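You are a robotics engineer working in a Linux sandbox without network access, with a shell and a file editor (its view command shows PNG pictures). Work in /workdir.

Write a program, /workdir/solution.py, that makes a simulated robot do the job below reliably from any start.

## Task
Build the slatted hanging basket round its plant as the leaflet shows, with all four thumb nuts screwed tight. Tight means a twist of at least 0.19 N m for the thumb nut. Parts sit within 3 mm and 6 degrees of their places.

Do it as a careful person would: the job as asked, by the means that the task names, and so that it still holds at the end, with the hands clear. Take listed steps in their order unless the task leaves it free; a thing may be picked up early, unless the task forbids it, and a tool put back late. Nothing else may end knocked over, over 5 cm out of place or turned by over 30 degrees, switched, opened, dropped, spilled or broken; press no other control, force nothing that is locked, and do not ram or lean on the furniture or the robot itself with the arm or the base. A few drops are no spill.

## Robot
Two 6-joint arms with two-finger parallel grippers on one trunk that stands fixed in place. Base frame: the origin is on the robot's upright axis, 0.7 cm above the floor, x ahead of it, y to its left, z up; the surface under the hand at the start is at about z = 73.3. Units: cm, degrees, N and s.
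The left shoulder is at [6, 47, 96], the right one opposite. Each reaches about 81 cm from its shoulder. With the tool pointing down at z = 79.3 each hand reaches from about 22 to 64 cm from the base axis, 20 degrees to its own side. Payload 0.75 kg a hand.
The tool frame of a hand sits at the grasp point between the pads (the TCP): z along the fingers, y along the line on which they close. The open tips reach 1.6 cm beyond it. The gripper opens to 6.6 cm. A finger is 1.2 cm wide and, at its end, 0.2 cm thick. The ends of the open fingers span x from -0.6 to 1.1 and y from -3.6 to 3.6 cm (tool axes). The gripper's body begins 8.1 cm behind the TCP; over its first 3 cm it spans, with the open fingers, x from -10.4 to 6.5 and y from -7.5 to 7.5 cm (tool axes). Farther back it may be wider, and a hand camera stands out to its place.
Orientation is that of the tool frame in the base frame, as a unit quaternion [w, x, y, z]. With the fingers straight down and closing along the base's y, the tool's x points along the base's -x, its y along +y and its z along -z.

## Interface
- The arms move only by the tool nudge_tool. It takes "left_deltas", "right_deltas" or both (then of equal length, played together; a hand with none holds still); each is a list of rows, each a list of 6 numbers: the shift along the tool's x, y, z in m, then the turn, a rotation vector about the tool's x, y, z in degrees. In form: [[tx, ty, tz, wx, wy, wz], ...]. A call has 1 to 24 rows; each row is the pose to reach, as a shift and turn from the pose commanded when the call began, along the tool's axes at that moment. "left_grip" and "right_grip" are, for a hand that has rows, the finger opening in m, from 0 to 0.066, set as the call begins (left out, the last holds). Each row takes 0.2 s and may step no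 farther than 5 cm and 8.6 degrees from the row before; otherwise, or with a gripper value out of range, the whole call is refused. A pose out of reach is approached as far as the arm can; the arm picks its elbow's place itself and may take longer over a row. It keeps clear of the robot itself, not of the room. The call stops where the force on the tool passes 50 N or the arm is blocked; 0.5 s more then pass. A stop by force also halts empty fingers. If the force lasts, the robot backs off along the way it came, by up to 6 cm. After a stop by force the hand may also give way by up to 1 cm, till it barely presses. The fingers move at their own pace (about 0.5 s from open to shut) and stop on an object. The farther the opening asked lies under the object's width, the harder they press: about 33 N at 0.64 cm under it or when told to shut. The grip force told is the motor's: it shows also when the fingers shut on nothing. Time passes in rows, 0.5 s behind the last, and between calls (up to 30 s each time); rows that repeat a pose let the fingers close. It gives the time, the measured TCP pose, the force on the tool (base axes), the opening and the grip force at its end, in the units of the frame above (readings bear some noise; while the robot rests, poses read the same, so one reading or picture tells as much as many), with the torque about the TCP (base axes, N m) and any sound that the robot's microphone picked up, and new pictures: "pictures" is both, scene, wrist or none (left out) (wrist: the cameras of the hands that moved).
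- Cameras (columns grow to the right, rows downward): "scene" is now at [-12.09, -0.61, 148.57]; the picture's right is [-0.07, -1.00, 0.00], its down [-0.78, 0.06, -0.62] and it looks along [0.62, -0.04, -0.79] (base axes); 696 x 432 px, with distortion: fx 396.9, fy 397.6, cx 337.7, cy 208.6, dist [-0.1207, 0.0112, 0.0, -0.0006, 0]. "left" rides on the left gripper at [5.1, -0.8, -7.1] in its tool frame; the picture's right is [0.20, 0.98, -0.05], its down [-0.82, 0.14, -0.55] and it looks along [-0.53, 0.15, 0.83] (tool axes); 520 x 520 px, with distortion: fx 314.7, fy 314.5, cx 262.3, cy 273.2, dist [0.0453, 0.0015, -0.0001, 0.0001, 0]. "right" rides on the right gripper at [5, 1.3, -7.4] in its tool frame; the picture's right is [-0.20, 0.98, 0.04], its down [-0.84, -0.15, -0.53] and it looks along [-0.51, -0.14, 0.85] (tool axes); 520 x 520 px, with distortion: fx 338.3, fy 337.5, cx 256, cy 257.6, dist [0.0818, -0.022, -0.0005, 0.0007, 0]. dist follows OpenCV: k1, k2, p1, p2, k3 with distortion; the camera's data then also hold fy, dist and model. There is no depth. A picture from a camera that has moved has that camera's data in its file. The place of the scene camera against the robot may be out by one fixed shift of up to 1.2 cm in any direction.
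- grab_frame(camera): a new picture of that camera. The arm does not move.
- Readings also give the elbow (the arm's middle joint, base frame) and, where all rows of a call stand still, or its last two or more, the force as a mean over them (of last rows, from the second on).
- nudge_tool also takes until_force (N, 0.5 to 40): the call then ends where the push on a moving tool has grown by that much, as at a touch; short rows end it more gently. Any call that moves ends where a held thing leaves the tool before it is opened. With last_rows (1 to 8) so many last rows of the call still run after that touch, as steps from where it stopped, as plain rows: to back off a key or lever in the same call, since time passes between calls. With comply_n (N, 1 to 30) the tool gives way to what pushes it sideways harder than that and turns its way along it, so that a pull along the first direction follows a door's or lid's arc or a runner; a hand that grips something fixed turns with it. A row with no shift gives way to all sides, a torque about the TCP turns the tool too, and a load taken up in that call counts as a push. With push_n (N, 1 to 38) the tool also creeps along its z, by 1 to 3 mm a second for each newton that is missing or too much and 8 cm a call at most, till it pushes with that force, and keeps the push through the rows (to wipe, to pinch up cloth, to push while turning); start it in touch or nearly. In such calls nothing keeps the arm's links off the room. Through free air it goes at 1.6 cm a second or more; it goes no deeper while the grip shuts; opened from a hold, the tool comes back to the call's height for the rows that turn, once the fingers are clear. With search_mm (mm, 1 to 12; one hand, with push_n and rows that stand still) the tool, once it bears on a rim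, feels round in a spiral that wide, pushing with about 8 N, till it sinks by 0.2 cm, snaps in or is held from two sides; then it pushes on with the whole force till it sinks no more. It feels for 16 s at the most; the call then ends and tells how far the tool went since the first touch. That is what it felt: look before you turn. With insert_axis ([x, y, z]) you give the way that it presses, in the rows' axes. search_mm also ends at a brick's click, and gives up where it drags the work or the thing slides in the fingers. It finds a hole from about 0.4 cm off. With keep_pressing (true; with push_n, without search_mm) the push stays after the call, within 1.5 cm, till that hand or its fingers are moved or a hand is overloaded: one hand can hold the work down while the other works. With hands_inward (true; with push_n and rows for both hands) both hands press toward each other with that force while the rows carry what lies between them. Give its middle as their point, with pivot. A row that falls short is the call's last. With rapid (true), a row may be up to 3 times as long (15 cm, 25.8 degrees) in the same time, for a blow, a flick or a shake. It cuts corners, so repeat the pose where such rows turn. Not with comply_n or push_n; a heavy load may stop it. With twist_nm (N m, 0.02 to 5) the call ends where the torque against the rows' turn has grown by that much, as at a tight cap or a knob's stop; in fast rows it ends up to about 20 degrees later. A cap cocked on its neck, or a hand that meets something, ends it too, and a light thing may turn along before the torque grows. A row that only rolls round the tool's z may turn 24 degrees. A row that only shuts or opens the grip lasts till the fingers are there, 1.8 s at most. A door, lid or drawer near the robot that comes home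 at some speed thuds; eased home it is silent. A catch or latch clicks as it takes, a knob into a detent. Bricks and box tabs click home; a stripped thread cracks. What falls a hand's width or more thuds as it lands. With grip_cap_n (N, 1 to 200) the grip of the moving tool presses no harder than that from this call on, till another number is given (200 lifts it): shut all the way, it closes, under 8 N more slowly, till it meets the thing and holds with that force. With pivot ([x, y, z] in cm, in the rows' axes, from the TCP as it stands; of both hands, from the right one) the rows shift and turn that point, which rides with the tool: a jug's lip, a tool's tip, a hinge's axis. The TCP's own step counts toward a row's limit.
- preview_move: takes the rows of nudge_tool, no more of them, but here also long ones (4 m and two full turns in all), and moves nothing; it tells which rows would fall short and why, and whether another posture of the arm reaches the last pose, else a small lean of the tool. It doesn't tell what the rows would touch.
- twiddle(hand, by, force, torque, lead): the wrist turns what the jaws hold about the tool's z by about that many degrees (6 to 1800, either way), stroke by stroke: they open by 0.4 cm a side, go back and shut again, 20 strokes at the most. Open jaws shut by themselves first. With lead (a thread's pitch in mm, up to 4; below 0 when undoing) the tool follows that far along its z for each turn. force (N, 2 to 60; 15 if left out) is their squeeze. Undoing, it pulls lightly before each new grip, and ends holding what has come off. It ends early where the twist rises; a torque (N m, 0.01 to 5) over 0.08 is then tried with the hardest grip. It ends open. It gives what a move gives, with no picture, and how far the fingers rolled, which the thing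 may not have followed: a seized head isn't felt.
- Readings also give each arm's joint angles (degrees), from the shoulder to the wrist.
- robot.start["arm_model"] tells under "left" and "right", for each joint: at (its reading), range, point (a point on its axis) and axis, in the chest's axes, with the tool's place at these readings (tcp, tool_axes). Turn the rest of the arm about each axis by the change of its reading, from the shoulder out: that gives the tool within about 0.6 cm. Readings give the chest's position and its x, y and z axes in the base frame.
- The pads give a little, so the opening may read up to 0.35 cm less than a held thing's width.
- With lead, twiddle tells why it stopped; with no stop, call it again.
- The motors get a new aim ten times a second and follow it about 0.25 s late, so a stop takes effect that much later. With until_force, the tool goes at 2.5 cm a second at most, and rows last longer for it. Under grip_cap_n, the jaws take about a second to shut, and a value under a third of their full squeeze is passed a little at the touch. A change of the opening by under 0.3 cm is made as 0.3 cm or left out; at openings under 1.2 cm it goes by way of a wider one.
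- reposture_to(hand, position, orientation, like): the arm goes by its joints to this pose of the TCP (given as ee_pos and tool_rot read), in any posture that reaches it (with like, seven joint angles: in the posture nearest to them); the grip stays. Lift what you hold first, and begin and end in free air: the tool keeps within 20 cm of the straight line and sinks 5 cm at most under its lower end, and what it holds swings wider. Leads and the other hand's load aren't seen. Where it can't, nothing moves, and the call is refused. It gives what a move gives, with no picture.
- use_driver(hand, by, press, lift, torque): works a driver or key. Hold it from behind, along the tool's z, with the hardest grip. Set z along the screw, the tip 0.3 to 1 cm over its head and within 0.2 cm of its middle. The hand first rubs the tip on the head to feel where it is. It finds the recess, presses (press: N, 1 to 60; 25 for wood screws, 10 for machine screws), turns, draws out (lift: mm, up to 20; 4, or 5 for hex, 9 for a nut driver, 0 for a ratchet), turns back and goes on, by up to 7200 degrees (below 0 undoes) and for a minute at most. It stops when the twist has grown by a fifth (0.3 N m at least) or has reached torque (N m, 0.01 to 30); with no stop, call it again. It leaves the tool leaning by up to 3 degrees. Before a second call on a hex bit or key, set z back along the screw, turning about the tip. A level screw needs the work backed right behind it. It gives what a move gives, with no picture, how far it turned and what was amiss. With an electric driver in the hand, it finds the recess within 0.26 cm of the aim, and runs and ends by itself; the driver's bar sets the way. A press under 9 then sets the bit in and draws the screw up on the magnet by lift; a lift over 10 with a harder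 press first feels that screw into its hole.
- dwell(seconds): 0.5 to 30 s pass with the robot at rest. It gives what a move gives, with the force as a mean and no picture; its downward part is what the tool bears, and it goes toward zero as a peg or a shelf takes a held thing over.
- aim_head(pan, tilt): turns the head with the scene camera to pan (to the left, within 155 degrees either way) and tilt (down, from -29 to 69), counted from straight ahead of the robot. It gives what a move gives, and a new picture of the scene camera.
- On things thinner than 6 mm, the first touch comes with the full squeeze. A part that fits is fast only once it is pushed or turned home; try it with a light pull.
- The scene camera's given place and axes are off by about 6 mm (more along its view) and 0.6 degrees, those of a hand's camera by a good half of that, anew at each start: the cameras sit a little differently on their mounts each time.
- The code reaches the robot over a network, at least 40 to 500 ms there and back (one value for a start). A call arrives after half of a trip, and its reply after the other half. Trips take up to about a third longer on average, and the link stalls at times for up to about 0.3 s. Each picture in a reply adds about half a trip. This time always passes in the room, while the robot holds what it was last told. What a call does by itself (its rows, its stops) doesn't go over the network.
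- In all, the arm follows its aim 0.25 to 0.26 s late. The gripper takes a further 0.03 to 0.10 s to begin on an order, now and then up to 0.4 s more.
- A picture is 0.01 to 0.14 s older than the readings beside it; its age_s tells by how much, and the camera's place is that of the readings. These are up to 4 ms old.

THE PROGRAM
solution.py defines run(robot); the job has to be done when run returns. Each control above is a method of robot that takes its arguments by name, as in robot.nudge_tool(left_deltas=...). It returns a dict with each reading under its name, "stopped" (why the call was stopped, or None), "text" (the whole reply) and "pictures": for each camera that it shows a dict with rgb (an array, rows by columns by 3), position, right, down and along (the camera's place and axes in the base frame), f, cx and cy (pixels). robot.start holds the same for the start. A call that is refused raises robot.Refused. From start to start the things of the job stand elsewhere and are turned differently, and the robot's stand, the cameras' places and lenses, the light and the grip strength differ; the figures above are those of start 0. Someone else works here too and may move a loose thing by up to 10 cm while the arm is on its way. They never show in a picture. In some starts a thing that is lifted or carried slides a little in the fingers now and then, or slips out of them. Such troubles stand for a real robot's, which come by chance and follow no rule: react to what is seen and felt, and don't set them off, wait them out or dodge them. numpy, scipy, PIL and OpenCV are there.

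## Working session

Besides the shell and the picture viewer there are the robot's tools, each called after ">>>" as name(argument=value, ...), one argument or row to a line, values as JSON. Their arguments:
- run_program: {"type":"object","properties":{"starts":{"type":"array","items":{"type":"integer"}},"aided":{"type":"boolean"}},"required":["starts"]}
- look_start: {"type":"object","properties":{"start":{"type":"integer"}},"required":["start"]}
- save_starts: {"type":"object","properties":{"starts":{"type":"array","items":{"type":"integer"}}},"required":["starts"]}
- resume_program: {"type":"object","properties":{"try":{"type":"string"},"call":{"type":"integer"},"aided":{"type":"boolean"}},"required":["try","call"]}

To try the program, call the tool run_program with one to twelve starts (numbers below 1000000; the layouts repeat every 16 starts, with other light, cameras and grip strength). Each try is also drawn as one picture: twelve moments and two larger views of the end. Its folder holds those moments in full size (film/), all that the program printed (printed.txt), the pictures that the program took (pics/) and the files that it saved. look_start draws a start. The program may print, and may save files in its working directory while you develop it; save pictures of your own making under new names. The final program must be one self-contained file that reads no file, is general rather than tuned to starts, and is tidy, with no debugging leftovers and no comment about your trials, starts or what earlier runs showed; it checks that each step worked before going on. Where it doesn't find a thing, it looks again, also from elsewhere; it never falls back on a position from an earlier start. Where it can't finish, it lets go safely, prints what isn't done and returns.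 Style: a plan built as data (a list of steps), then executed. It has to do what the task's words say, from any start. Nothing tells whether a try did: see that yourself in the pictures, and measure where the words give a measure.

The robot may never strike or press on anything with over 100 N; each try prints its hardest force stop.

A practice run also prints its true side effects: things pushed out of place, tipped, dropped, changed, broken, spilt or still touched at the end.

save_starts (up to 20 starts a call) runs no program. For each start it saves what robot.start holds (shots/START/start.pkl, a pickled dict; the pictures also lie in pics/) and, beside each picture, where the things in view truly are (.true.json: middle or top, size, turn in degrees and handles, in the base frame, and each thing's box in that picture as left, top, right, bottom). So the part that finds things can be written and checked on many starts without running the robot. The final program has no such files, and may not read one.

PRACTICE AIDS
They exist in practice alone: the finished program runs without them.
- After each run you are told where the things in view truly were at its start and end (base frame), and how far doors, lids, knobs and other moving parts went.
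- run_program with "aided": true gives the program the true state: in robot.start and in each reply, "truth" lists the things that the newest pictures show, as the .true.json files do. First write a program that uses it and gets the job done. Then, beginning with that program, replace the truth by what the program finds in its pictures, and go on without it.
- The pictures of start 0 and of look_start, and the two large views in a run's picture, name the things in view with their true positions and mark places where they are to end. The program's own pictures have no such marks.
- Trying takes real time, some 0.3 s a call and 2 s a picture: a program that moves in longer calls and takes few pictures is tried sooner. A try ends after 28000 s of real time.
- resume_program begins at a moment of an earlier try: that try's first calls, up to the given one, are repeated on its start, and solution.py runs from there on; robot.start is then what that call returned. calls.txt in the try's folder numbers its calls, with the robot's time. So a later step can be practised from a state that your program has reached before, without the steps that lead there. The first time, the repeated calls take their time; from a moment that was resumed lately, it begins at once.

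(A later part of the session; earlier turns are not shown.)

>>> run_program(
  starts=[18,19,20,22,23,8,9,26,11,28,13,30],
  aided=true,
)

```text
start 18: the program ran to its end; ended at 116 s after 40 calls; force stops 0; side effects: none; picture: runs/008_start18/film.png
truly, at the start (base frame, cm): slatted basket floor middle [55.6, 0.6, 80.8], turned -23.0 degrees; potted calibrachoa middle [32.6, -8.4, 82.3], turned 142.0 degrees; brown slat middle [42.0, 31.9, 74.3], turned -171.0 degrees; brown slat middle [33.8, -17.9, 74.3], turned 6.0 degrees; brown slat middle [44.8, -43.2, 74.3], turned -18.0 degrees; brown slat middle [33.6, 8.9, 74.3], turned -129.0 degrees; white slat middle [42.1, -23.1, 74.3], turned 4.0 degrees; white slat middle [36.7, 20.7, 74.3], turned 3.0 degrees; white slat middle [65.5, 17.4, 74.3], turned -125.0 degrees; white slat middle [34.3, 43.8, 74.3], turned 95.0 degrees; brown slat middle [38.4, 25.2, 74.3], turned 3.0 degrees; brown slat middle [41.1, -34.8, 74.3], turned 18.0 degrees; brown slat middle [37.0, -28.2, 74.3], turned -178.0 degrees; brown slat middle [40.9, -52.1, 74.3], turned -161.0 degrees; hanger strap middle [63.5, 31.8, 76.0], turned -166.0 degrees; hanger strap middle [57.5, -29.3, 76.0], turned -5.0 degrees
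truly, at the end (base frame, cm): slatted basket floor middle [55.6, 0.6, 80.8], turned -23.0 degrees; potted calibrachoa middle [32.6, -8.4, 82.3], turned 142.0 degrees; brown slat middle [42.0, 31.9, 74.3], turned -171.0 degrees; brown slat middle [33.8, -17.9, 74.3], turned 6.0 degrees; brown slat middle [44.8, -43.2, 74.3], turned -18.0 degrees; brown slat middle [33.6, 8.9, 74.3], turned -129.0 degrees; white slat middle [42.1, -23.1, 74.3], turned 4.0 degrees; white slat middle [36.7, 20.7, 74.3], turned 3.0 degrees; white slat middle [65.5, 17.4, 74.3], turned -125.0 degrees; white slat middle [34.3, 43.8, 74.3], turned 95.0 degrees; brown slat middle [38.4, 25.2, 74.3], turned 3.0 degrees; brown slat middle [41.1, -34.8, 74.3], turned 18.0 degrees; brown slat middle [37.0, -28.2, 74.3], turned -178.0 degrees; brown slat middle [40.9, -52.1, 74.3], turned -161.0 degrees; hanger strap middle [63.5, 31.8, 76.0], turned -166.0 degrees; hanger strap middle [57.5, -29.3, 76.0], turned -5.0 degrees

start 19: the program ran to its end; ended at 101 s after 40 calls; force stops 0; side effects: none; picture: runs/008_start19/film.png
truly, at the start (base frame, cm): slatted basket floor middle [45.7, -27.6, 80.4], turned -92.0 degrees; potted calibrachoa middle [62.1, -19.3, 81.8], turned -120.0 degrees; brown slat middle [55.0, -46.7, 74.4], turned -161.0 degrees; brown slat middle [56.0, -71.1, 74.4], turned 1.0 degrees; brown slat middle [45.3, -16.2, 74.4], turned -173.0 degrees; brown slat middle [36.8, -45.1, 74.4], turned -2.0 degrees; white slat middle [41.7, -4.6, 74.4], turned 176.0 degrees; white slat middle [46.7, -10.4, 74.4], turned 9.0 degrees; white slat middle [35.9, 15.0, 74.4], turned 31.0 degrees; white slat middle [36.5, -40.6, 74.4], turned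 1.0 degrees; brown slat middle [60.9, 6.4, 74.4], turned -89.0 degrees; brown slat middle [36.4, -57.8, 74.4], turned -8.0 degrees; brown slat middle [50.0, 5.8, 74.4], turned 158.0 degrees; brown slat middle [33.6, -67.1, 74.4], turned -43.0 degrees; hanger strap middle [60.5, -8.9, 76.0], turned 53.0 degrees; hanger strap middle [54.1, -61.0, 76.0], turned -151.0 degrees
truly, at the end (base frame, cm): slatted basket floor middle [45.7, -27.6, 80.4], turned -92.0 degrees; potted calibrachoa middle [62.1, -19.3, 81.8], turned -120.0 degrees; brown slat middle [55.0, -46.7, 74.4], turned -161.0 degrees; brown slat middle [56.0, -71.1, 74.4], turned 1.0 degrees; brown slat middle [45.3, -16.2, 74.4], turned -173.0 degrees; brown slat middle [36.8, -45.1, 74.4], turned -2.0 degrees; white slat middle [41.7, -4.6, 74.4], turned 176.0 degrees; white slat middle [46.7, -10.4, 74.4], turned 9.0 degrees; white slat middle [35.9, 15.0, 74.4], turned 31.0 degrees; white slat middle [36.5, -40.6, 74.4], turned 1.0 degrees; brown slat middle [60.9, 6.4, 74.4], turned -89.0 degrees; brown slat middle [36.4, -57.8, 74.4], turned -8.0 degrees; brown slat middle [50.0, 5.8, 74.4], turned 158.0 degrees; brown slat middle [33.6, -67.1, 74.4], turned -43.0 degrees; hanger strap middle [60.5, -8.9, 76.0], turned 53.0 degrees; hanger strap middle [54.1, -61.0, 76.0], turned -151.0 degrees

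start 20: the program ran to its end; ended at 111 s after 40 calls; force stops 0; side effects: none; picture: runs/008_start20/film.png
truly, at the start (base frame, cm): slatted basket floor middle [39.6, -37.1, 81.6], turned -105.0 degrees; potted calibrachoa middle [24.3, -37.4, 83.2], turned 70.0 degrees; brown slat middle [44.0, -54.4, 75.1], turned -172.0 degrees; brown slat middle [33.3, -21.3, 75.1], turned -23.0 degrees; brown slat middle [52.5, -27.1, 75.1], turned 172.0 degrees; brown slat middle [23.7, -58.0, 75.1], turned -111.0 degrees; white slat middle [35.9, -16.4, 75.1], turned 169.0 degrees; white slat middle [34.8, -48.7, 75.1], turned -13.0 degrees; white slat middle [44.0, -5.9, 75.1], turned -16.0 degrees; white slat middle [50.4, -63.7, 75.1], turned -5.0 degrees; brown slat middle [42.6, -13.7, 75.1], turned -14.0 degrees; brown slat middle [48.3, -74.0, 75.1], turned 33.0 degrees; brown slat middle [54.2, 6.5, 75.1], turned 28.0 degrees; brown slat middle [27.0, -82.4, 75.1], turned -42.0 degrees; hanger strap middle [68.3, -14.9, 76.7], turned -110.0 degrees; hanger strap middle [57.4, -52.6, 76.7], turned -75.0 degrees
truly, at the end (base frame, cm): slatted basket floor middle [39.6, -37.1, 81.6], turned -105.0 degrees; potted calibrachoa middle [24.3, -37.4, 83.2], turned 70.0 degrees; brown slat middle [44.0, -54.4, 75.1], turned -172.0 degrees; brown slat middle [33.3, -21.3, 75.1], turned -23.0 degrees; brown slat middle [52.5, -27.1, 75.1], turned 172.0 degrees; brown slat middle [23.7, -58.0, 75.1], turned -111.0 degrees; white slat middle [35.9, -16.4, 75.1], turned 169.0 degrees; white slat middle [34.8, -48.7, 75.1], turned -13.0 degrees; white slat middle [44.0, -5.9, 75.1], turned -16.0 degrees; white slat middle [50.4, -63.7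, 75.1], turned -5.0 degrees; brown slat middle [42.6, -13.7, 75.1], turned -14.0 degrees; brown slat middle [48.3, -74.0, 75.1], turned 33.0 degrees; brown slat middle [54.2, 6.5, 75.1], turned 28.0 degrees; brown slat middle [27.0, -82.4, 75.1], turned -42.0 degrees; hanger strap middle [68.3, -14.9, 76.7], turned -110.0 degrees; hanger strap middle [57.4, -52.6, 76.7], turned -75.0 degrees

start 22: the program ran to its end; ended at 104 s after 40 calls; force stops 0; side effects: none; picture: runs/008_start22/film.png
truly, at the start (base frame, cm): slatted basket floor middle [40.8, -17.4, 79.8], turned -61.0 degrees; potted calibrachoa middle [54.8, -24.5, 81.1], turned 48.0 degrees; brown slat middle [36.8, -3.2, 73.9], turned -158.0 degrees; brown slat middle [41.1, -58.3, 73.9], turned 178.0 degrees; brown slat middle [52.7, -13.0, 73.9], turned -87.0 degrees; brown slat middle [35.2, 16.3, 73.9], turned -20.0 degrees; white slat middle [29.1, 1.7, 73.9], turned -2.0 degrees; white slat middle [60.4, -47.0, 73.9], turned -155.0 degrees; white slat middle [25.1, -57.3, 73.9], turned -95.0 degrees; white slat middle [26.9, -16.5, 73.9], turned -88.0 degrees; brown slat middle [29.5, -33.0, 73.9], turned 29.0 degrees; brown slat middle [30.5, -45.1, 73.9], turned -3.0 degrees; brown slat middle [38.7, 7.5, 73.9], turned 168.0 degrees; brown slat middle [50.8, 20.7, 73.9], turned 33.0 degrees; hanger strap middle [57.8, 3.8, 75.4], turned -88.0 degrees; hanger strap middle [53.4, -37.4, 75.4], turned 136.0 degrees
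truly, at the end (base frame, cm): slatted basket floor middle [40.8, -17.4, 79.8], turned -61.0 degrees; potted calibrachoa middle [54.8, -24.5, 81.1], turned 48.0 degrees; brown slat middle [36.8, -3.2, 73.9], turned -158.0 degrees; brown slat middle [41.1, -58.3, 73.9], turned 178.0 degrees; brown slat middle [52.7, -13.0, 73.9], turned -87.0 degrees; brown slat middle [35.2, 16.3, 73.9], turned -20.0 degrees; white slat middle [29.1, 1.7, 73.9], turned -2.0 degrees; white slat middle [60.4, -47.0, 73.9], turned -155.0 degrees; white slat middle [25.1, -57.3, 73.9], turned -95.0 degrees; white slat middle [26.9, -16.5, 73.9], turned -88.0 degrees; brown slat middle [29.5, -33.0, 73.9], turned 29.0 degrees; brown slat middle [30.5, -45.1, 73.9], turned -3.0 degrees; brown slat middle [38.7, 7.5, 73.9], turned 168.0 degrees; brown slat middle [50.8, 20.7, 73.9], turned 33.0 degrees; hanger strap middle [57.8, 3.8, 75.4], turned -88.0 degrees; hanger strap middle [53.4, -37.4, 75.4], turned 136.0 degrees

start 23: the program ran to its end; ended at 114 s after 41 calls; force stops 0; side effects: none; picture: runs/008_start23/film.png
truly, at the start (base frame, cm): slatted basket floor middle [43.5, -2.3, 81.1], turned 172.0 degrees; potted calibrachoa middle [30.7, -5.2, 82.4], turned -4.0 degrees; brown slat middle [43.6, 37.8, 75.1], turned -1.0 degrees; brown slat middle [36.4, -11.8, 75.1], turned -8.0 degrees; brown slat middle [28.2, -41.2, 75.1], turned 70.0 degrees; brown slat middle [32.6, -24.1, 75.1], turned 148.0 degrees; white slat middle [39.7, 27.5, 75.1], turned 172.0 degrees; white slat middle [36.3, -17.6, 75.1], turned 177.0 degrees; white slat middle [44.2, 48.9, 75.1], turned 177.0 degrees; white slat middle [50.5, 32.2, 75.1], turned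 165.0 degrees; brown slat middle [35.2, 15.0, 75.1], turned -179.0 degrees; brown slat middle [56.5, -35.2, 75.1], turned 25.0 degrees; brown slat middle [60.1, 10.5, 75.1], turned -96.0 degrees; brown slat middle [40.9, -49.0, 75.1], turned 130.0 degrees; hanger strap middle [55.6, 19.8, 76.6], turned -92.0 degrees; hanger strap middle [51.7, -25.3, 76.6], turned 13.0 degrees
truly, at the end (base frame, cm): slatted basket floor middle [43.5, -2.3, 81.1], turned 172.0 degrees; potted calibrachoa middle [30.7, -5.2, 82.4], turned -4.0 degrees; brown slat middle [43.6, 37.8, 75.1], turned -1.0 degrees; brown slat middle [36.4, -11.8, 75.1], turned -8.0 degrees; brown slat middle [28.2, -41.2, 75.1], turned 70.0 degrees; brown slat middle [32.6, -24.1, 75.1], turned 148.0 degrees; white slat middle [39.7, 27.5, 75.1], turned 172.0 degrees; white slat middle [36.3, -17.6, 75.1], turned 177.0 degrees; white slat middle [44.2, 48.9, 75.1], turned 177.0 degrees; white slat middle [50.5, 32.2, 75.1], turned 165.0 degrees; brown slat middle [35.2, 15.0, 75.1], turned -179.0 degrees; brown slat middle [56.5, -35.2, 75.1], turned 25.0 degrees; brown slat middle [60.1, 10.5, 75.1], turned -96.0 degrees; brown slat middle [40.9, -49.0, 75.1], turned 130.0 degrees; hanger strap middle [55.6, 19.8, 76.6], turned -92.0 degrees; hanger strap middle [51.7, -25.3, 76.6], turned 13.0 degrees

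start 8: the program ran to its end; ended at 104 s after 39 calls; force stops 0; side effects: none; picture: runs/008_start8/film.png
truly, at the start (base frame, cm): slatted basket floor middle [47.5, -15.9, 81.1], turned -74.0 degrees; potted calibrachoa middle [34.7, -11.3, 82.5], turned -159.0 degrees; brown slat middle [39.6, -3.3, 75.2], turned 15.0 degrees; brown slat middle [40.8, -32.8, 75.2], turned 1.0 degrees; brown slat middle [34.3, 11.7, 75.2], turned 16.0 degrees; brown slat middle [43.5, -58.2, 75.2], turned -89.0 degrees; white slat middle [58.3, -43.3, 75.2], turned 13.0 degrees; white slat middle [33.7, 29.4, 75.2], turned -117.0 degrees; white slat middle [36.3, 2.3, 75.2], turned 4.0 degrees; white slat middle [57.4, -55.1, 75.2], turned 94.0 degrees; brown slat middle [35.9, 16.6, 75.2], turned 18.0 degrees; brown slat middle [37.6, -55.3, 75.2], turned -86.0 degrees; brown slat middle [39.0, -40.0, 75.2], turned 172.0 degrees; brown slat middle [39.7, 22.5, 75.2], turned 23.0 degrees; hanger strap middle [51.4, 15.6, 76.7], turned -27.0 degrees; hanger strap middle [64.4, -11.0, 76.7], turned 88.0 degrees
truly, at the end (base frame, cm): slatted basket floor middle [47.5, -15.9, 81.1], turned -74.0 degrees; potted calibrachoa middle [34.7, -11.3, 82.5], turned -159.0 degrees; brown slat middle [39.6, -3.3, 75.2], turned 15.0 degrees; brown slat middle [40.8, -32.8, 75.2], turned 1.0 degrees; brown slat middle [34.3, 11.7, 75.2], turned 16.0 degrees; brown slat middle [43.5, -58.2, 75.2], turned -89.0 degrees; white slat middle [58.3, -43.3, 75.2], turned 13.0 degrees; white slat middle [33.7, 29.4, 75.2], turned -117.0 degrees; white slat middle [36.3, 2.3, 75.2], turned 4.0 degrees; white slat middle [57.4, -55.1, 75.2], turned 94.0 degrees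; brown slat middle [35.9, 16.6, 75.2], turned 18.0 degrees; brown slat middle [37.6, -55.3, 75.2], turned -86.0 degrees; brown slat middle [39.0, -40.0, 75.2], turned 172.0 degrees; brown slat middle [39.7, 22.5, 75.2], turned 23.0 degrees; hanger strap middle [51.4, 15.6, 76.7], turned -27.0 degrees; hanger strap middle [64.4, -11.0, 76.7], turned 88.0 degrees

start 9: the program ran to its end; ended at 107 s after 39 calls; force stops 0; side effects: none; picture: runs/008_start9/film.png
truly, at the start (base frame, cm): slatted basket floor middle [41.9, -12.9, 82.0], turned -81.0 degrees; potted calibrachoa middle [59.0, -20.4, 83.5], turned 81.0 degrees; brown slat middle [51.6, -52.0, 75.6], turned -3.0 degrees; brown slat middle [32.3, 20.0, 75.6], turned 164.0 degrees; brown slat middle [41.4, 13.2, 75.6], turned -11.0 degrees; brown slat middle [41.0, -30.7, 75.6], turned -15.0 degrees; white slat middle [34.9, 1.0, 75.6], turned 26.0 degrees; white slat middle [38.9, -37.1, 75.6], turned -21.0 degrees; white slat middle [55.2, -34.6, 75.6], turned -122.0 degrees; white slat middle [35.7, 6.7, 75.6], turned -166.0 degrees; brown slat middle [33.9, 35.0, 75.6], turned 170.0 degrees; brown slat middle [34.5, -50.9, 75.6], turned 132.0 degrees; brown slat middle [58.3, 15.9, 75.6], turned 95.0 degrees; brown slat middle [42.4, -25.8, 75.6], turned -3.0 degrees; hanger strap middle [64.6, -6.6, 77.2], turned 105.0 degrees; hanger strap middle [71.5, -29.7, 77.2], turned 54.0 degrees
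truly, at the end (base frame, cm): slatted basket floor middle [41.9, -12.9, 82.0], turned -81.0 degrees; potted calibrachoa middle [59.0, -20.4, 83.5], turned 81.0 degrees; brown slat middle [51.6, -52.0, 75.6], turned -3.0 degrees; brown slat middle [32.3, 20.0, 75.6], turned 164.0 degrees; brown slat middle [41.4, 13.2, 75.6], turned -11.0 degrees; brown slat middle [41.0, -30.7, 75.6], turned -15.0 degrees; white slat middle [34.9, 1.0, 75.6], turned 26.0 degrees; white slat middle [38.9, -37.1, 75.6], turned -21.0 degrees; white slat middle [55.2, -34.6, 75.6], turned -122.0 degrees; white slat middle [35.7, 6.7, 75.6], turned -166.0 degrees; brown slat middle [33.9, 35.0, 75.6], turned 170.0 degrees; brown slat middle [34.5, -50.9, 75.6], turned 132.0 degrees; brown slat middle [58.3, 15.9, 75.6], turned 95.0 degrees; brown slat middle [42.4, -25.8, 75.6], turned -3.0 degrees; hanger strap middle [64.6, -6.6, 77.2], turned 105.0 degrees; hanger strap middle [71.5, -29.7, 77.2], turned 54.0 degrees

start 26: the program ran to its end; ended at 106 s after 40 calls; force stops 0; side effects: none; picture: runs/008_start26/film.png
truly, at the start (base frame, cm): slatted basket floor middle [35.3, -4.9, 81.7], turned 1.0 degrees; potted calibrachoa middle [62.6, -0.9, 83.1], turned -106.0 degrees; brown slat middle [43.7, 14.8, 75.5], turned -171.0 degrees; brown slat middle [37.6, -20.5, 75.5], turned -11.0 degrees; brown slat middle [35.0, -30.3, 75.5], turned -107.0 degrees; brown slat middle [51.4, -21.1, 75.6], turned 109.0 degrees; white slat middle [37.5, 26.5, 75.5], turned -176.0 degrees; white slat middle [40.5, -52.1, 75.5], turned -5.0 degrees; white slat middle [45.0, 10.0, 75.5], turned 14.0 degrees; white slat middle [51.9, -1.0, 75.7], turned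 67.0 degrees; brown slat middle [36.8, 21.6, 75.5], turned 8.0 degrees; brown slat middle [50.4, -42.4, 75.5], turned -90.0 degrees; brown slat middle [37.8, 37.0, 75.5], turned 180.0 degrees; brown slat middle [37.4, -45.3, 75.5], turned -11.0 degrees; hanger strap middle [55.5, 22.5, 77.0], turned 31.0 degrees; hanger strap middle [60.4, -23.4, 77.0], turned -43.0 degrees
truly, at the end (base frame, cm): slatted basket floor middle [35.3, -4.9, 81.7], turned 1.0 degrees; potted calibrachoa middle [62.6, -0.9, 83.1], turned -106.0 degrees; brown slat middle [43.7, 14.8, 75.5], turned -171.0 degrees; brown slat middle [37.6, -20.5, 75.5], turned -11.0 degrees; brown slat middle [35.0, -30.3, 75.5], turned -107.0 degrees; brown slat middle [51.4, -21.1, 75.6], turned 109.0 degrees; white slat middle [37.5, 26.5, 75.5], turned -176.0 degrees; white slat middle [40.5, -52.1, 75.5], turned -5.0 degrees; white slat middle [45.0, 10.0, 75.5], turned 14.0 degrees; white slat middle [51.9, -1.0, 75.7], turned 67.0 degrees; brown slat middle [36.8, 21.6, 75.5], turned 8.0 degrees; brown slat middle [50.4, -42.4, 75.5], turned -90.0 degrees; brown slat middle [37.8, 37.0, 75.5], turned 180.0 degrees; brown slat middle [37.4, -45.3, 75.5], turned -11.0 degrees; hanger strap middle [55.5, 22.5, 77.0], turned 31.0 degrees; hanger strap middle [60.4, -23.4, 77.0], turned -43.0 degrees

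start 11: the program ran to its end; ended at 111 s after 39 calls; force stops 0; side effects: none; picture: runs/008_start11/film.png
truly, at the start (base frame, cm): slatted basket floor middle [42.1, -6.8, 82.4], turned 0.0 degrees; potted calibrachoa middle [38.8, -20.2, 84.1], turned -85.0 degrees; brown slat middle [54.2, -3.9, 75.8], turned 91.0 degrees; brown slat middle [40.7, -43.3, 75.6], turned 19.0 degrees; brown slat middle [61.4, 21.2, 75.6], turned 67.0 degrees; brown slat middle [39.5, -25.3, 75.6], turned 1.0 degrees; white slat middle [41.7, 9.6, 75.6], turned 22.0 degrees; white slat middle [44.4, -34.1, 75.6], turned 0.0 degrees; white slat middle [39.1, 25.5, 75.6], turned 2.0 degrees; white slat middle [40.8, -58.0, 75.6], turned -2.0 degrees; brown slat middle [38.4, 17.5, 75.6], turned -176.0 degrees; brown slat middle [63.8, -28.2, 75.6], turned -41.0 degrees; brown slat middle [44.4, 29.9, 75.6], turned -2.0 degrees; brown slat middle [40.8, -51.5, 75.6], turned 13.0 degrees; hanger strap middle [65.1, -6.9, 77.4], turned -59.0 degrees; hanger strap middle [60.0, -46.3, 77.4], turned -62.0 degrees
truly, at the end (base frame, cm): slatted basket floor middle [42.1, -6.8, 82.4], turned 0.0 degrees; potted calibrachoa middle [38.8, -20.2, 84.1], turned -85.0 degrees; brown slat middle [54.2, -3.9, 75.8], turned 91.0 degrees; brown slat middle [40.7, -43.3, 75.6], turned 19.0 degrees; brown slat middle [61.4, 21.2, 75.6], turned 67.0 degrees; brown slat middle [39.5, -25.3, 75.6], turned 1.0 degrees; white slat middle [41.7, 9.6, 75.6], turned 22.0 degrees; white slat middle [44.4, -34.1, 75.6], turned 0.0 degrees; white slat middle [39.1, 25.5, 75.6], turned 2.0 degrees; white slat middle [40.8, -58.0, 75.6], turned -2.0 degrees; brown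 slat middle [38.4, 17.5, 75.6], turned -176.0 degrees; brown slat middle [63.8, -28.2, 75.6], turned -41.0 degrees; brown slat middle [44.4, 29.9, 75.6], turned -2.0 degrees; brown slat middle [40.8, -51.5, 75.6], turned 13.0 degrees; hanger strap middle [65.1, -6.9, 77.4], turned -59.0 degrees; hanger strap middle [60.0, -46.3, 77.4], turned -62.0 degrees

start 28: the program ran to its end; ended at 111 s after 39 calls; force stops 0; side effects: none; picture: runs/008_start28/film.png
truly, at the start (base frame, cm): slatted basket floor middle [43.3, -15.1, 80.3], turned -79.0 degrees; potted calibrachoa middle [30.4, 4.8, 81.7], turned 87.0 degrees; brown slat middle [35.9, -1.6, 74.2], turned 5.0 degrees; brown slat middle [31.8, 37.9, 74.2], turned -116.0 degrees; brown slat middle [37.7, -35.6, 74.2], turned 2.0 degrees; brown slat middle [40.8, -47.8, 74.2], turned -161.0 degrees; white slat middle [51.8, -53.3, 74.2], turned -90.0 degrees; white slat middle [53.7, -3.1, 74.2], turned -2.0 degrees; white slat middle [40.5, 13.3, 74.2], turned -176.0 degrees; white slat middle [47.5, -69.7, 74.2], turned -167.0 degrees; brown slat middle [35.1, 17.0, 74.2], turned 16.0 degrees; brown slat middle [59.5, -37.4, 74.2], turned 87.0 degrees; brown slat middle [55.9, 24.1, 74.2], turned -2.0 degrees; brown slat middle [41.9, -57.5, 74.2], turned 5.0 degrees; hanger strap middle [42.6, 4.4, 75.8], turned -30.0 degrees; hanger strap middle [63.7, -45.7, 75.8], turned 70.0 degrees
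truly, at the end (base frame, cm): slatted basket floor middle [43.3, -15.1, 80.3], turned -79.0 degrees; potted calibrachoa middle [30.4, 4.8, 81.7], turned 87.0 degrees; brown slat middle [35.9, -1.6, 74.2], turned 5.0 degrees; brown slat middle [31.8, 37.9, 74.2], turned -116.0 degrees; brown slat middle [37.7, -35.6, 74.2], turned 2.0 degrees; brown slat middle [40.8, -47.8, 74.2], turned -161.0 degrees; white slat middle [51.8, -53.3, 74.2], turned -90.0 degrees; white slat middle [53.7, -3.1, 74.2], turned -2.0 degrees; white slat middle [40.5, 13.3, 74.2], turned -176.0 degrees; white slat middle [47.5, -69.7, 74.2], turned -167.0 degrees; brown slat middle [35.1, 17.0, 74.2], turned 16.0 degrees; brown slat middle [59.5, -37.4, 74.2], turned 87.0 degrees; brown slat middle [55.9, 24.1, 74.2], turned -2.0 degrees; brown slat middle [41.9, -57.5, 74.2], turned 5.0 degrees; hanger strap middle [42.6, 4.4, 75.8], turned -30.0 degrees; hanger strap middle [63.7, -45.7, 75.8], turned 70.0 degrees

start 13: the program ran to its end; ended at 101 s after 39 calls; force stops 0; side effects: none; picture: runs/008_start13/film.png
truly, at the start (base frame, cm): slatted basket floor middle [46.3, -17.8, 81.4], turned 110.0 degrees; potted calibrachoa middle [34.0, -21.6, 82.9], turned -20.0 degrees; brown slat middle [44.1, -3.3, 74.9], turned -175.0 degrees; brown slat middle [37.7, -30.6, 74.9], turned 2.0 degrees; brown slat middle [60.5, -37.7, 74.9], turned -154.0 degrees; brown slat middle [39.8, -38.7, 74.9], turned 5.0 degrees; white slat middle [36.2, 29.7, 74.9], turned -166.0 degrees; white slat middle [65.3, 15.2, 74.9], turned -81.0 degrees; white slat middle [54.0, 26.3, 74.9], turned -12.0 degrees; white slat middle [44.5, -33.8, 74.9], turned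 -177.0 degrees; brown slat middle [40.7, 10.8, 74.9], turned -157.0 degrees; brown slat middle [34.8, -57.8, 74.9], turned -91.0 degrees; brown slat middle [38.7, 3.9, 74.9], turned -164.0 degrees; brown slat middle [53.0, -61.6, 74.9], turned 108.0 degrees; hanger strap middle [60.3, 1.1, 76.6], turned -158.0 degrees; hanger strap middle [47.3, -47.5, 76.6], turned -9.0 degrees
truly, at the end (base frame, cm): slatted basket floor middle [46.3, -17.8, 81.4], turned 110.0 degrees; potted calibrachoa middle [34.0, -21.6, 82.9], turned -20.0 degrees; brown slat middle [44.1, -3.3, 74.9], turned -175.0 degrees; brown slat middle [37.7, -30.6, 74.9], turned 2.0 degrees; brown slat middle [60.5, -37.7, 74.9], turned -154.0 degrees; brown slat middle [39.8, -38.7, 74.9], turned 5.0 degrees; white slat middle [36.2, 29.7, 74.9], turned -166.0 degrees; white slat middle [65.3, 15.2, 74.9], turned -81.0 degrees; white slat middle [54.0, 26.3, 74.9], turned -12.0 degrees; white slat middle [44.5, -33.8, 74.9], turned -177.0 degrees; brown slat middle [40.7, 10.8, 74.9], turned -157.0 degrees; brown slat middle [34.8, -57.8, 74.9], turned -91.0 degrees; brown slat middle [38.7, 3.9, 74.9], turned -164.0 degrees; brown slat middle [53.0, -61.6, 74.9], turned 108.0 degrees; hanger strap middle [60.3, 1.1, 76.6], turned -158.0 degrees; hanger strap middle [47.3, -47.5, 76.6], turned -9.0 degrees

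start 30: the program ran to its end; ended at 111 s after 40 calls; force stops 0; side effects: none; picture: runs/008_start30/film.png
truly, at the start (base frame, cm): slatted basket floor middle [48.8, -37.5, 81.6], turned -101.0 degrees; potted calibrachoa middle [35.8, -28.3, 83.1], turned 166.0 degrees; brown slat middle [37.0, -64.6, 75.5], turned -176.0 degrees; brown slat middle [35.3, -47.4, 75.5], turned -6.0 degrees; brown slat middle [40.9, -9.0, 75.5], turned -6.0 degrees; brown slat middle [47.2, -22.8, 75.5], turned 4.0 degrees; white slat middle [52.7, -53.3, 75.5], turned 52.0 degrees; white slat middle [36.6, -53.7, 75.5], turned 171.0 degrees; white slat middle [52.6, -11.7, 75.5], turned -104.0 degrees; white slat middle [38.7, -15.0, 75.5], turned 164.0 degrees; brown slat middle [40.9, -1.8, 75.5], turned -12.0 degrees; brown slat middle [52.7, -80.1, 75.5], turned 138.0 degrees; brown slat middle [57.6, 8.4, 75.5], turned -12.0 degrees; brown slat middle [32.4, -86.2, 75.5], turned -104.0 degrees; hanger strap middle [63.1, -16.4, 77.1], turned -129.0 degrees; hanger strap middle [30.3, -36.8, 77.1], turned 90.0 degrees
truly, at the end (base frame, cm): slatted basket floor middle [48.8, -37.5, 81.6], turned -101.0 degrees; potted calibrachoa middle [35.8, -28.3, 83.1], turned 166.0 degrees; brown slat middle [37.0, -64.6, 75.5], turned -176.0 degrees; brown slat middle [35.3, -47.4, 75.5], turned -6.0 degrees; brown slat middle [40.9, -9.0, 75.5], turned -6.0 degrees; brown slat middle [47.2, -22.8, 75.5], turned 4.0 degrees; white slat middle [52.7, -53.3, 75.5], turned 52.0 degrees; white slat middle [36.6, -53.7, 75.5], turned 171.0 degrees; white slat middle [52.6, -11.7, 75.5], turned -104.0 degrees; white slat middle [38.7, -15.0,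 75.5], turned 164.0 degrees; brown slat middle [40.9, -1.8, 75.5], turned -12.0 degrees; brown slat middle [52.7, -80.1, 75.5], turned 138.0 degrees; brown slat middle [57.6, 8.4, 75.5], turned -12.0 degrees; brown slat middle [32.4, -86.2, 75.5], turned -104.0 degrees; hanger strap middle [63.1, -16.4, 77.1], turned -129.0 degrees; hanger strap middle [30.3, -36.8, 77.1], turned 90.0 degrees
```

```bash
cd /workdir && ls && cat build.sh && wc -l src/* && cat src/00_head.py src/10_geometry.py
```

```text
__pycache__
ba.py
build.sh
core.py
dev.py
exp.py
fit1.py
fit2.py
geo.py
kin.py
mont.py
pics
runs
shots
solution.py
src
start0
tmp
#!/bin/bash
cd /workdir; cat src/*.py > core.py
   20 src/00_head.py
  159 src/10_geometry.py
  245 src/20_arm.py
   92 src/30_calib.py
  516 total
"""Build the slatted hanging basket round its plant.

Lengths are in cm, angles in degrees, all places in the robot's base frame.
"""
import itertools
from dataclasses import dataclass, field, replace

import cv2
import numpy as np
from scipy import ndimage
from scipy.optimize import least_squares
from scipy.sparse import coo_matrix
from scipy.sparse.csgraph import connected_components
from scipy.spatial.transform import Rotation


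class Setback(Exception):
    """An attempt went wrong in a way that another attempt may put right."""


# ---------------------------------------------------------------- geometry

UP = np.array([0.0, 0.0, 1.0])


def rot_x(angle):
    c, s = np.cos(np.radians(angle)), np.sin(np.radians(angle))
    return np.array([[1, 0, 0], [0, c, -s], [0, s, c]])


def rot_y(angle):
    c, s = np.cos(np.radians(angle)), np.sin(np.radians(angle))
    return np.array([[c, 0, s], [0, 1, 0], [-s, 0, c]])


def rot_z(angle):
    c, s = np.cos(np.radians(angle)), np.sin(np.radians(angle))
    return np.array([[c, -s, 0], [s, c, 0], [0, 0, 1]])


def from_rotvec(vector):
    return cv2.Rodrigues(np.radians(np.asarray(vector, float)))[0]


def to_rotvec(matrix):
    return Rotation.from_matrix(matrix).as_rotvec(degrees=True)


def norm(vectors):
    return np.linalg.norm(vectors, axis=-1)


def unit(vectors):
    return vectors / norm(vectors)[..., None]


def heading(vector):
    return float(np.degrees(np.arctan2(vector[1], vector[0])))


def wrap(angle, period=360.0):
    return (angle + period / 2) % period - period / 2


def circle(radius, z=0.0, count=24):
    angles = (np.arange(count) + 0.5) * 2 * np.pi / count
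    return np.c_[radius * np.cos(angles), radius * np.sin(angles), np.full(count, z)]


class Pose:
    """A rigid frame: its origin p and the matrix R whose columns are its axes."""

    def __init__(self, p=(0, 0, 0), R=np.eye(3)):
        self.p, self.R = np.array(p, float), np.array(R, float)

    def __matmul__(self, other):
        return Pose(self.p + self.R @ other.p, self.R @ other.R)

    def __call__(self, points):
        return np.asarray(points, float) @ self.R.T + self.p

    @property
    def inverse(self):
        return Pose(-self.p @ self.R, self.R.T)

    @property
    def yaw(self):
        return heading(self.R[:, 0])

    def shifted(self, shift):
        return Pose(self.p + shift, self.R)

    def raised(self, height):
        return self.shifted(UP * height)

    def nudged(self, change):
        """The pose after a shift and a turn (six numbers) along its own axes."""
        return self @ Pose(change[:3], from_rotvec(change[3:6]))

    def towards(self, other, share):
        turn = to_rotvec(self.R.T @ other.R) * share
        return Pose(self.p + (other.p - self.p) * share, self.R @ from_rotvec(turn))


FINGERS_DOWN = np.diag([-1.0, 1.0, -1.0])


# ---------------------------------------------------------------- pictures

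class View:
    """A picture with its lens and the pose of the camera that took it."""

    def __init__(self, picture, arm=None):
        self.rgb = np.ascontiguousarray(picture["rgb"], np.uint8)
        self.f = float(picture["f"])
        self.matrix = np.array([[self.f, 0, picture["cx"]],
                                [0, picture.get("fy", self.f), picture["cy"]], [0, 0, 1]])
        self.dist = np.array(picture.get("dist", np.zeros(5)), float)
        axes = np.array([picture["right"], picture["down"], picture["along"]], float).T
        self.pose = Pose(picture["position"], Rotation.from_matrix(axes).as_matrix())
        self.clear = np.ones(self.rgb.shape[:2], bool)
        if arm is not None:
            self.side, self.motors, self.gap = arm.side, arm.motors.copy(), arm.gap
            self.attach(arm)

    def attach(self, arm):
        """Take the camera's pose from the arm's calibration and blank out the fingers."""
        self.tool = arm.pose_at(self.motors)
        self.pose = self.tool @ arm.mount
        hidden = np.zeros(self.rgb.shape[:2], np.uint8)
        for side in (-1, 1):
            hidden |= self.silhouette(self.tool(finger_points(self.gap, side)))
        margin = 13 if arm.calibrated else 61
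        self.clear = cv2.dilate(hidden, np.ones((margin, margin), np.uint8)) == 0

    def project(self, points):
        local = (np.asarray(points, float) - self.pose.p) @ self.pose.R
        x, y = np.moveaxis(local[..., :2] / np.maximum(local[..., 2:], 0.3), -1, 0)
        k1, k2, p1, p2, k3 = self.dist
        r2 = np.minimum(x * x + y * y, 3.0)
        radial = 1 + r2 * (k1 + r2 * (k2 + r2 * k3))
        u = x * radial + 2 * p1 * x * y + p2 * (r2 + 2 * x * x)
        v = y * radial + 2 * p2 * x * y + p1 * (r2 + 2 * y * y)
        return np.stack([u, v], -1) * self.matrix.diagonal()[:2] + self.matrix[:2, 2]

    def local_rays(self, pixels):
        pixels = np.asarray(pixels, float)
        flat = cv2.undistortPointsIter(pixels.reshape(-1, 1, 2), self.matrix, self.dist, None, None,
                                       (cv2.TERM_CRITERIA_COUNT, 20, 0)).reshape(-1, 2)
        return unit(np.c_[flat, np.ones(len(flat))]).reshape(*pixels.shape[:-1], 3)

    def on_plane(self, pixels, point, normal=UP):
        """Where the rays of these pixels meet a plane."""
        rays = self.local_rays(pixels) @ self.pose.R.T
        return self.pose.p + rays * (((point - self.pose.p) @ normal) / (rays @ normal))[..., None]

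    def shows(self, pixels, border=2):
        """Which pixels lie inside the picture and beside the fingers."""
        rows, cols = self.clear.shape
        u, v = np.moveaxis(np.round(pixels).astype(int), -1, 0)
        inside = (u >= border) & (u < cols - border) & (v >= border) & (v < rows - border)
        return inside & self.clear[v.clip(0, rows - 1), u.clip(0, cols - 1)]

    def silhouette(self, points):
        """Mask of the convex body spanned by these points."""
        mask = np.zeros(self.rgb.shape[:2], np.uint8)
        points = points[(points - self.pose.p) @ self.pose.R[:, 2] > 0.3]
        if len(points) > 2:
            pixels = np.round(self.project(points)).clip(-20000, 20000).astype(np.int32)
            cv2.fillConvexPoly(mask, cv2.convexHull(pixels), 1)
        return mask


def sample(image, pixels):
    """Interpolated values of an image on a two-dimensional array of pixel places."""
    return cv2.remap(image, np.asarray(pixels, np.float32), None, cv2.INTER_LINEAR,
                     borderMode=cv2.BORDER_REPLICATE)
```

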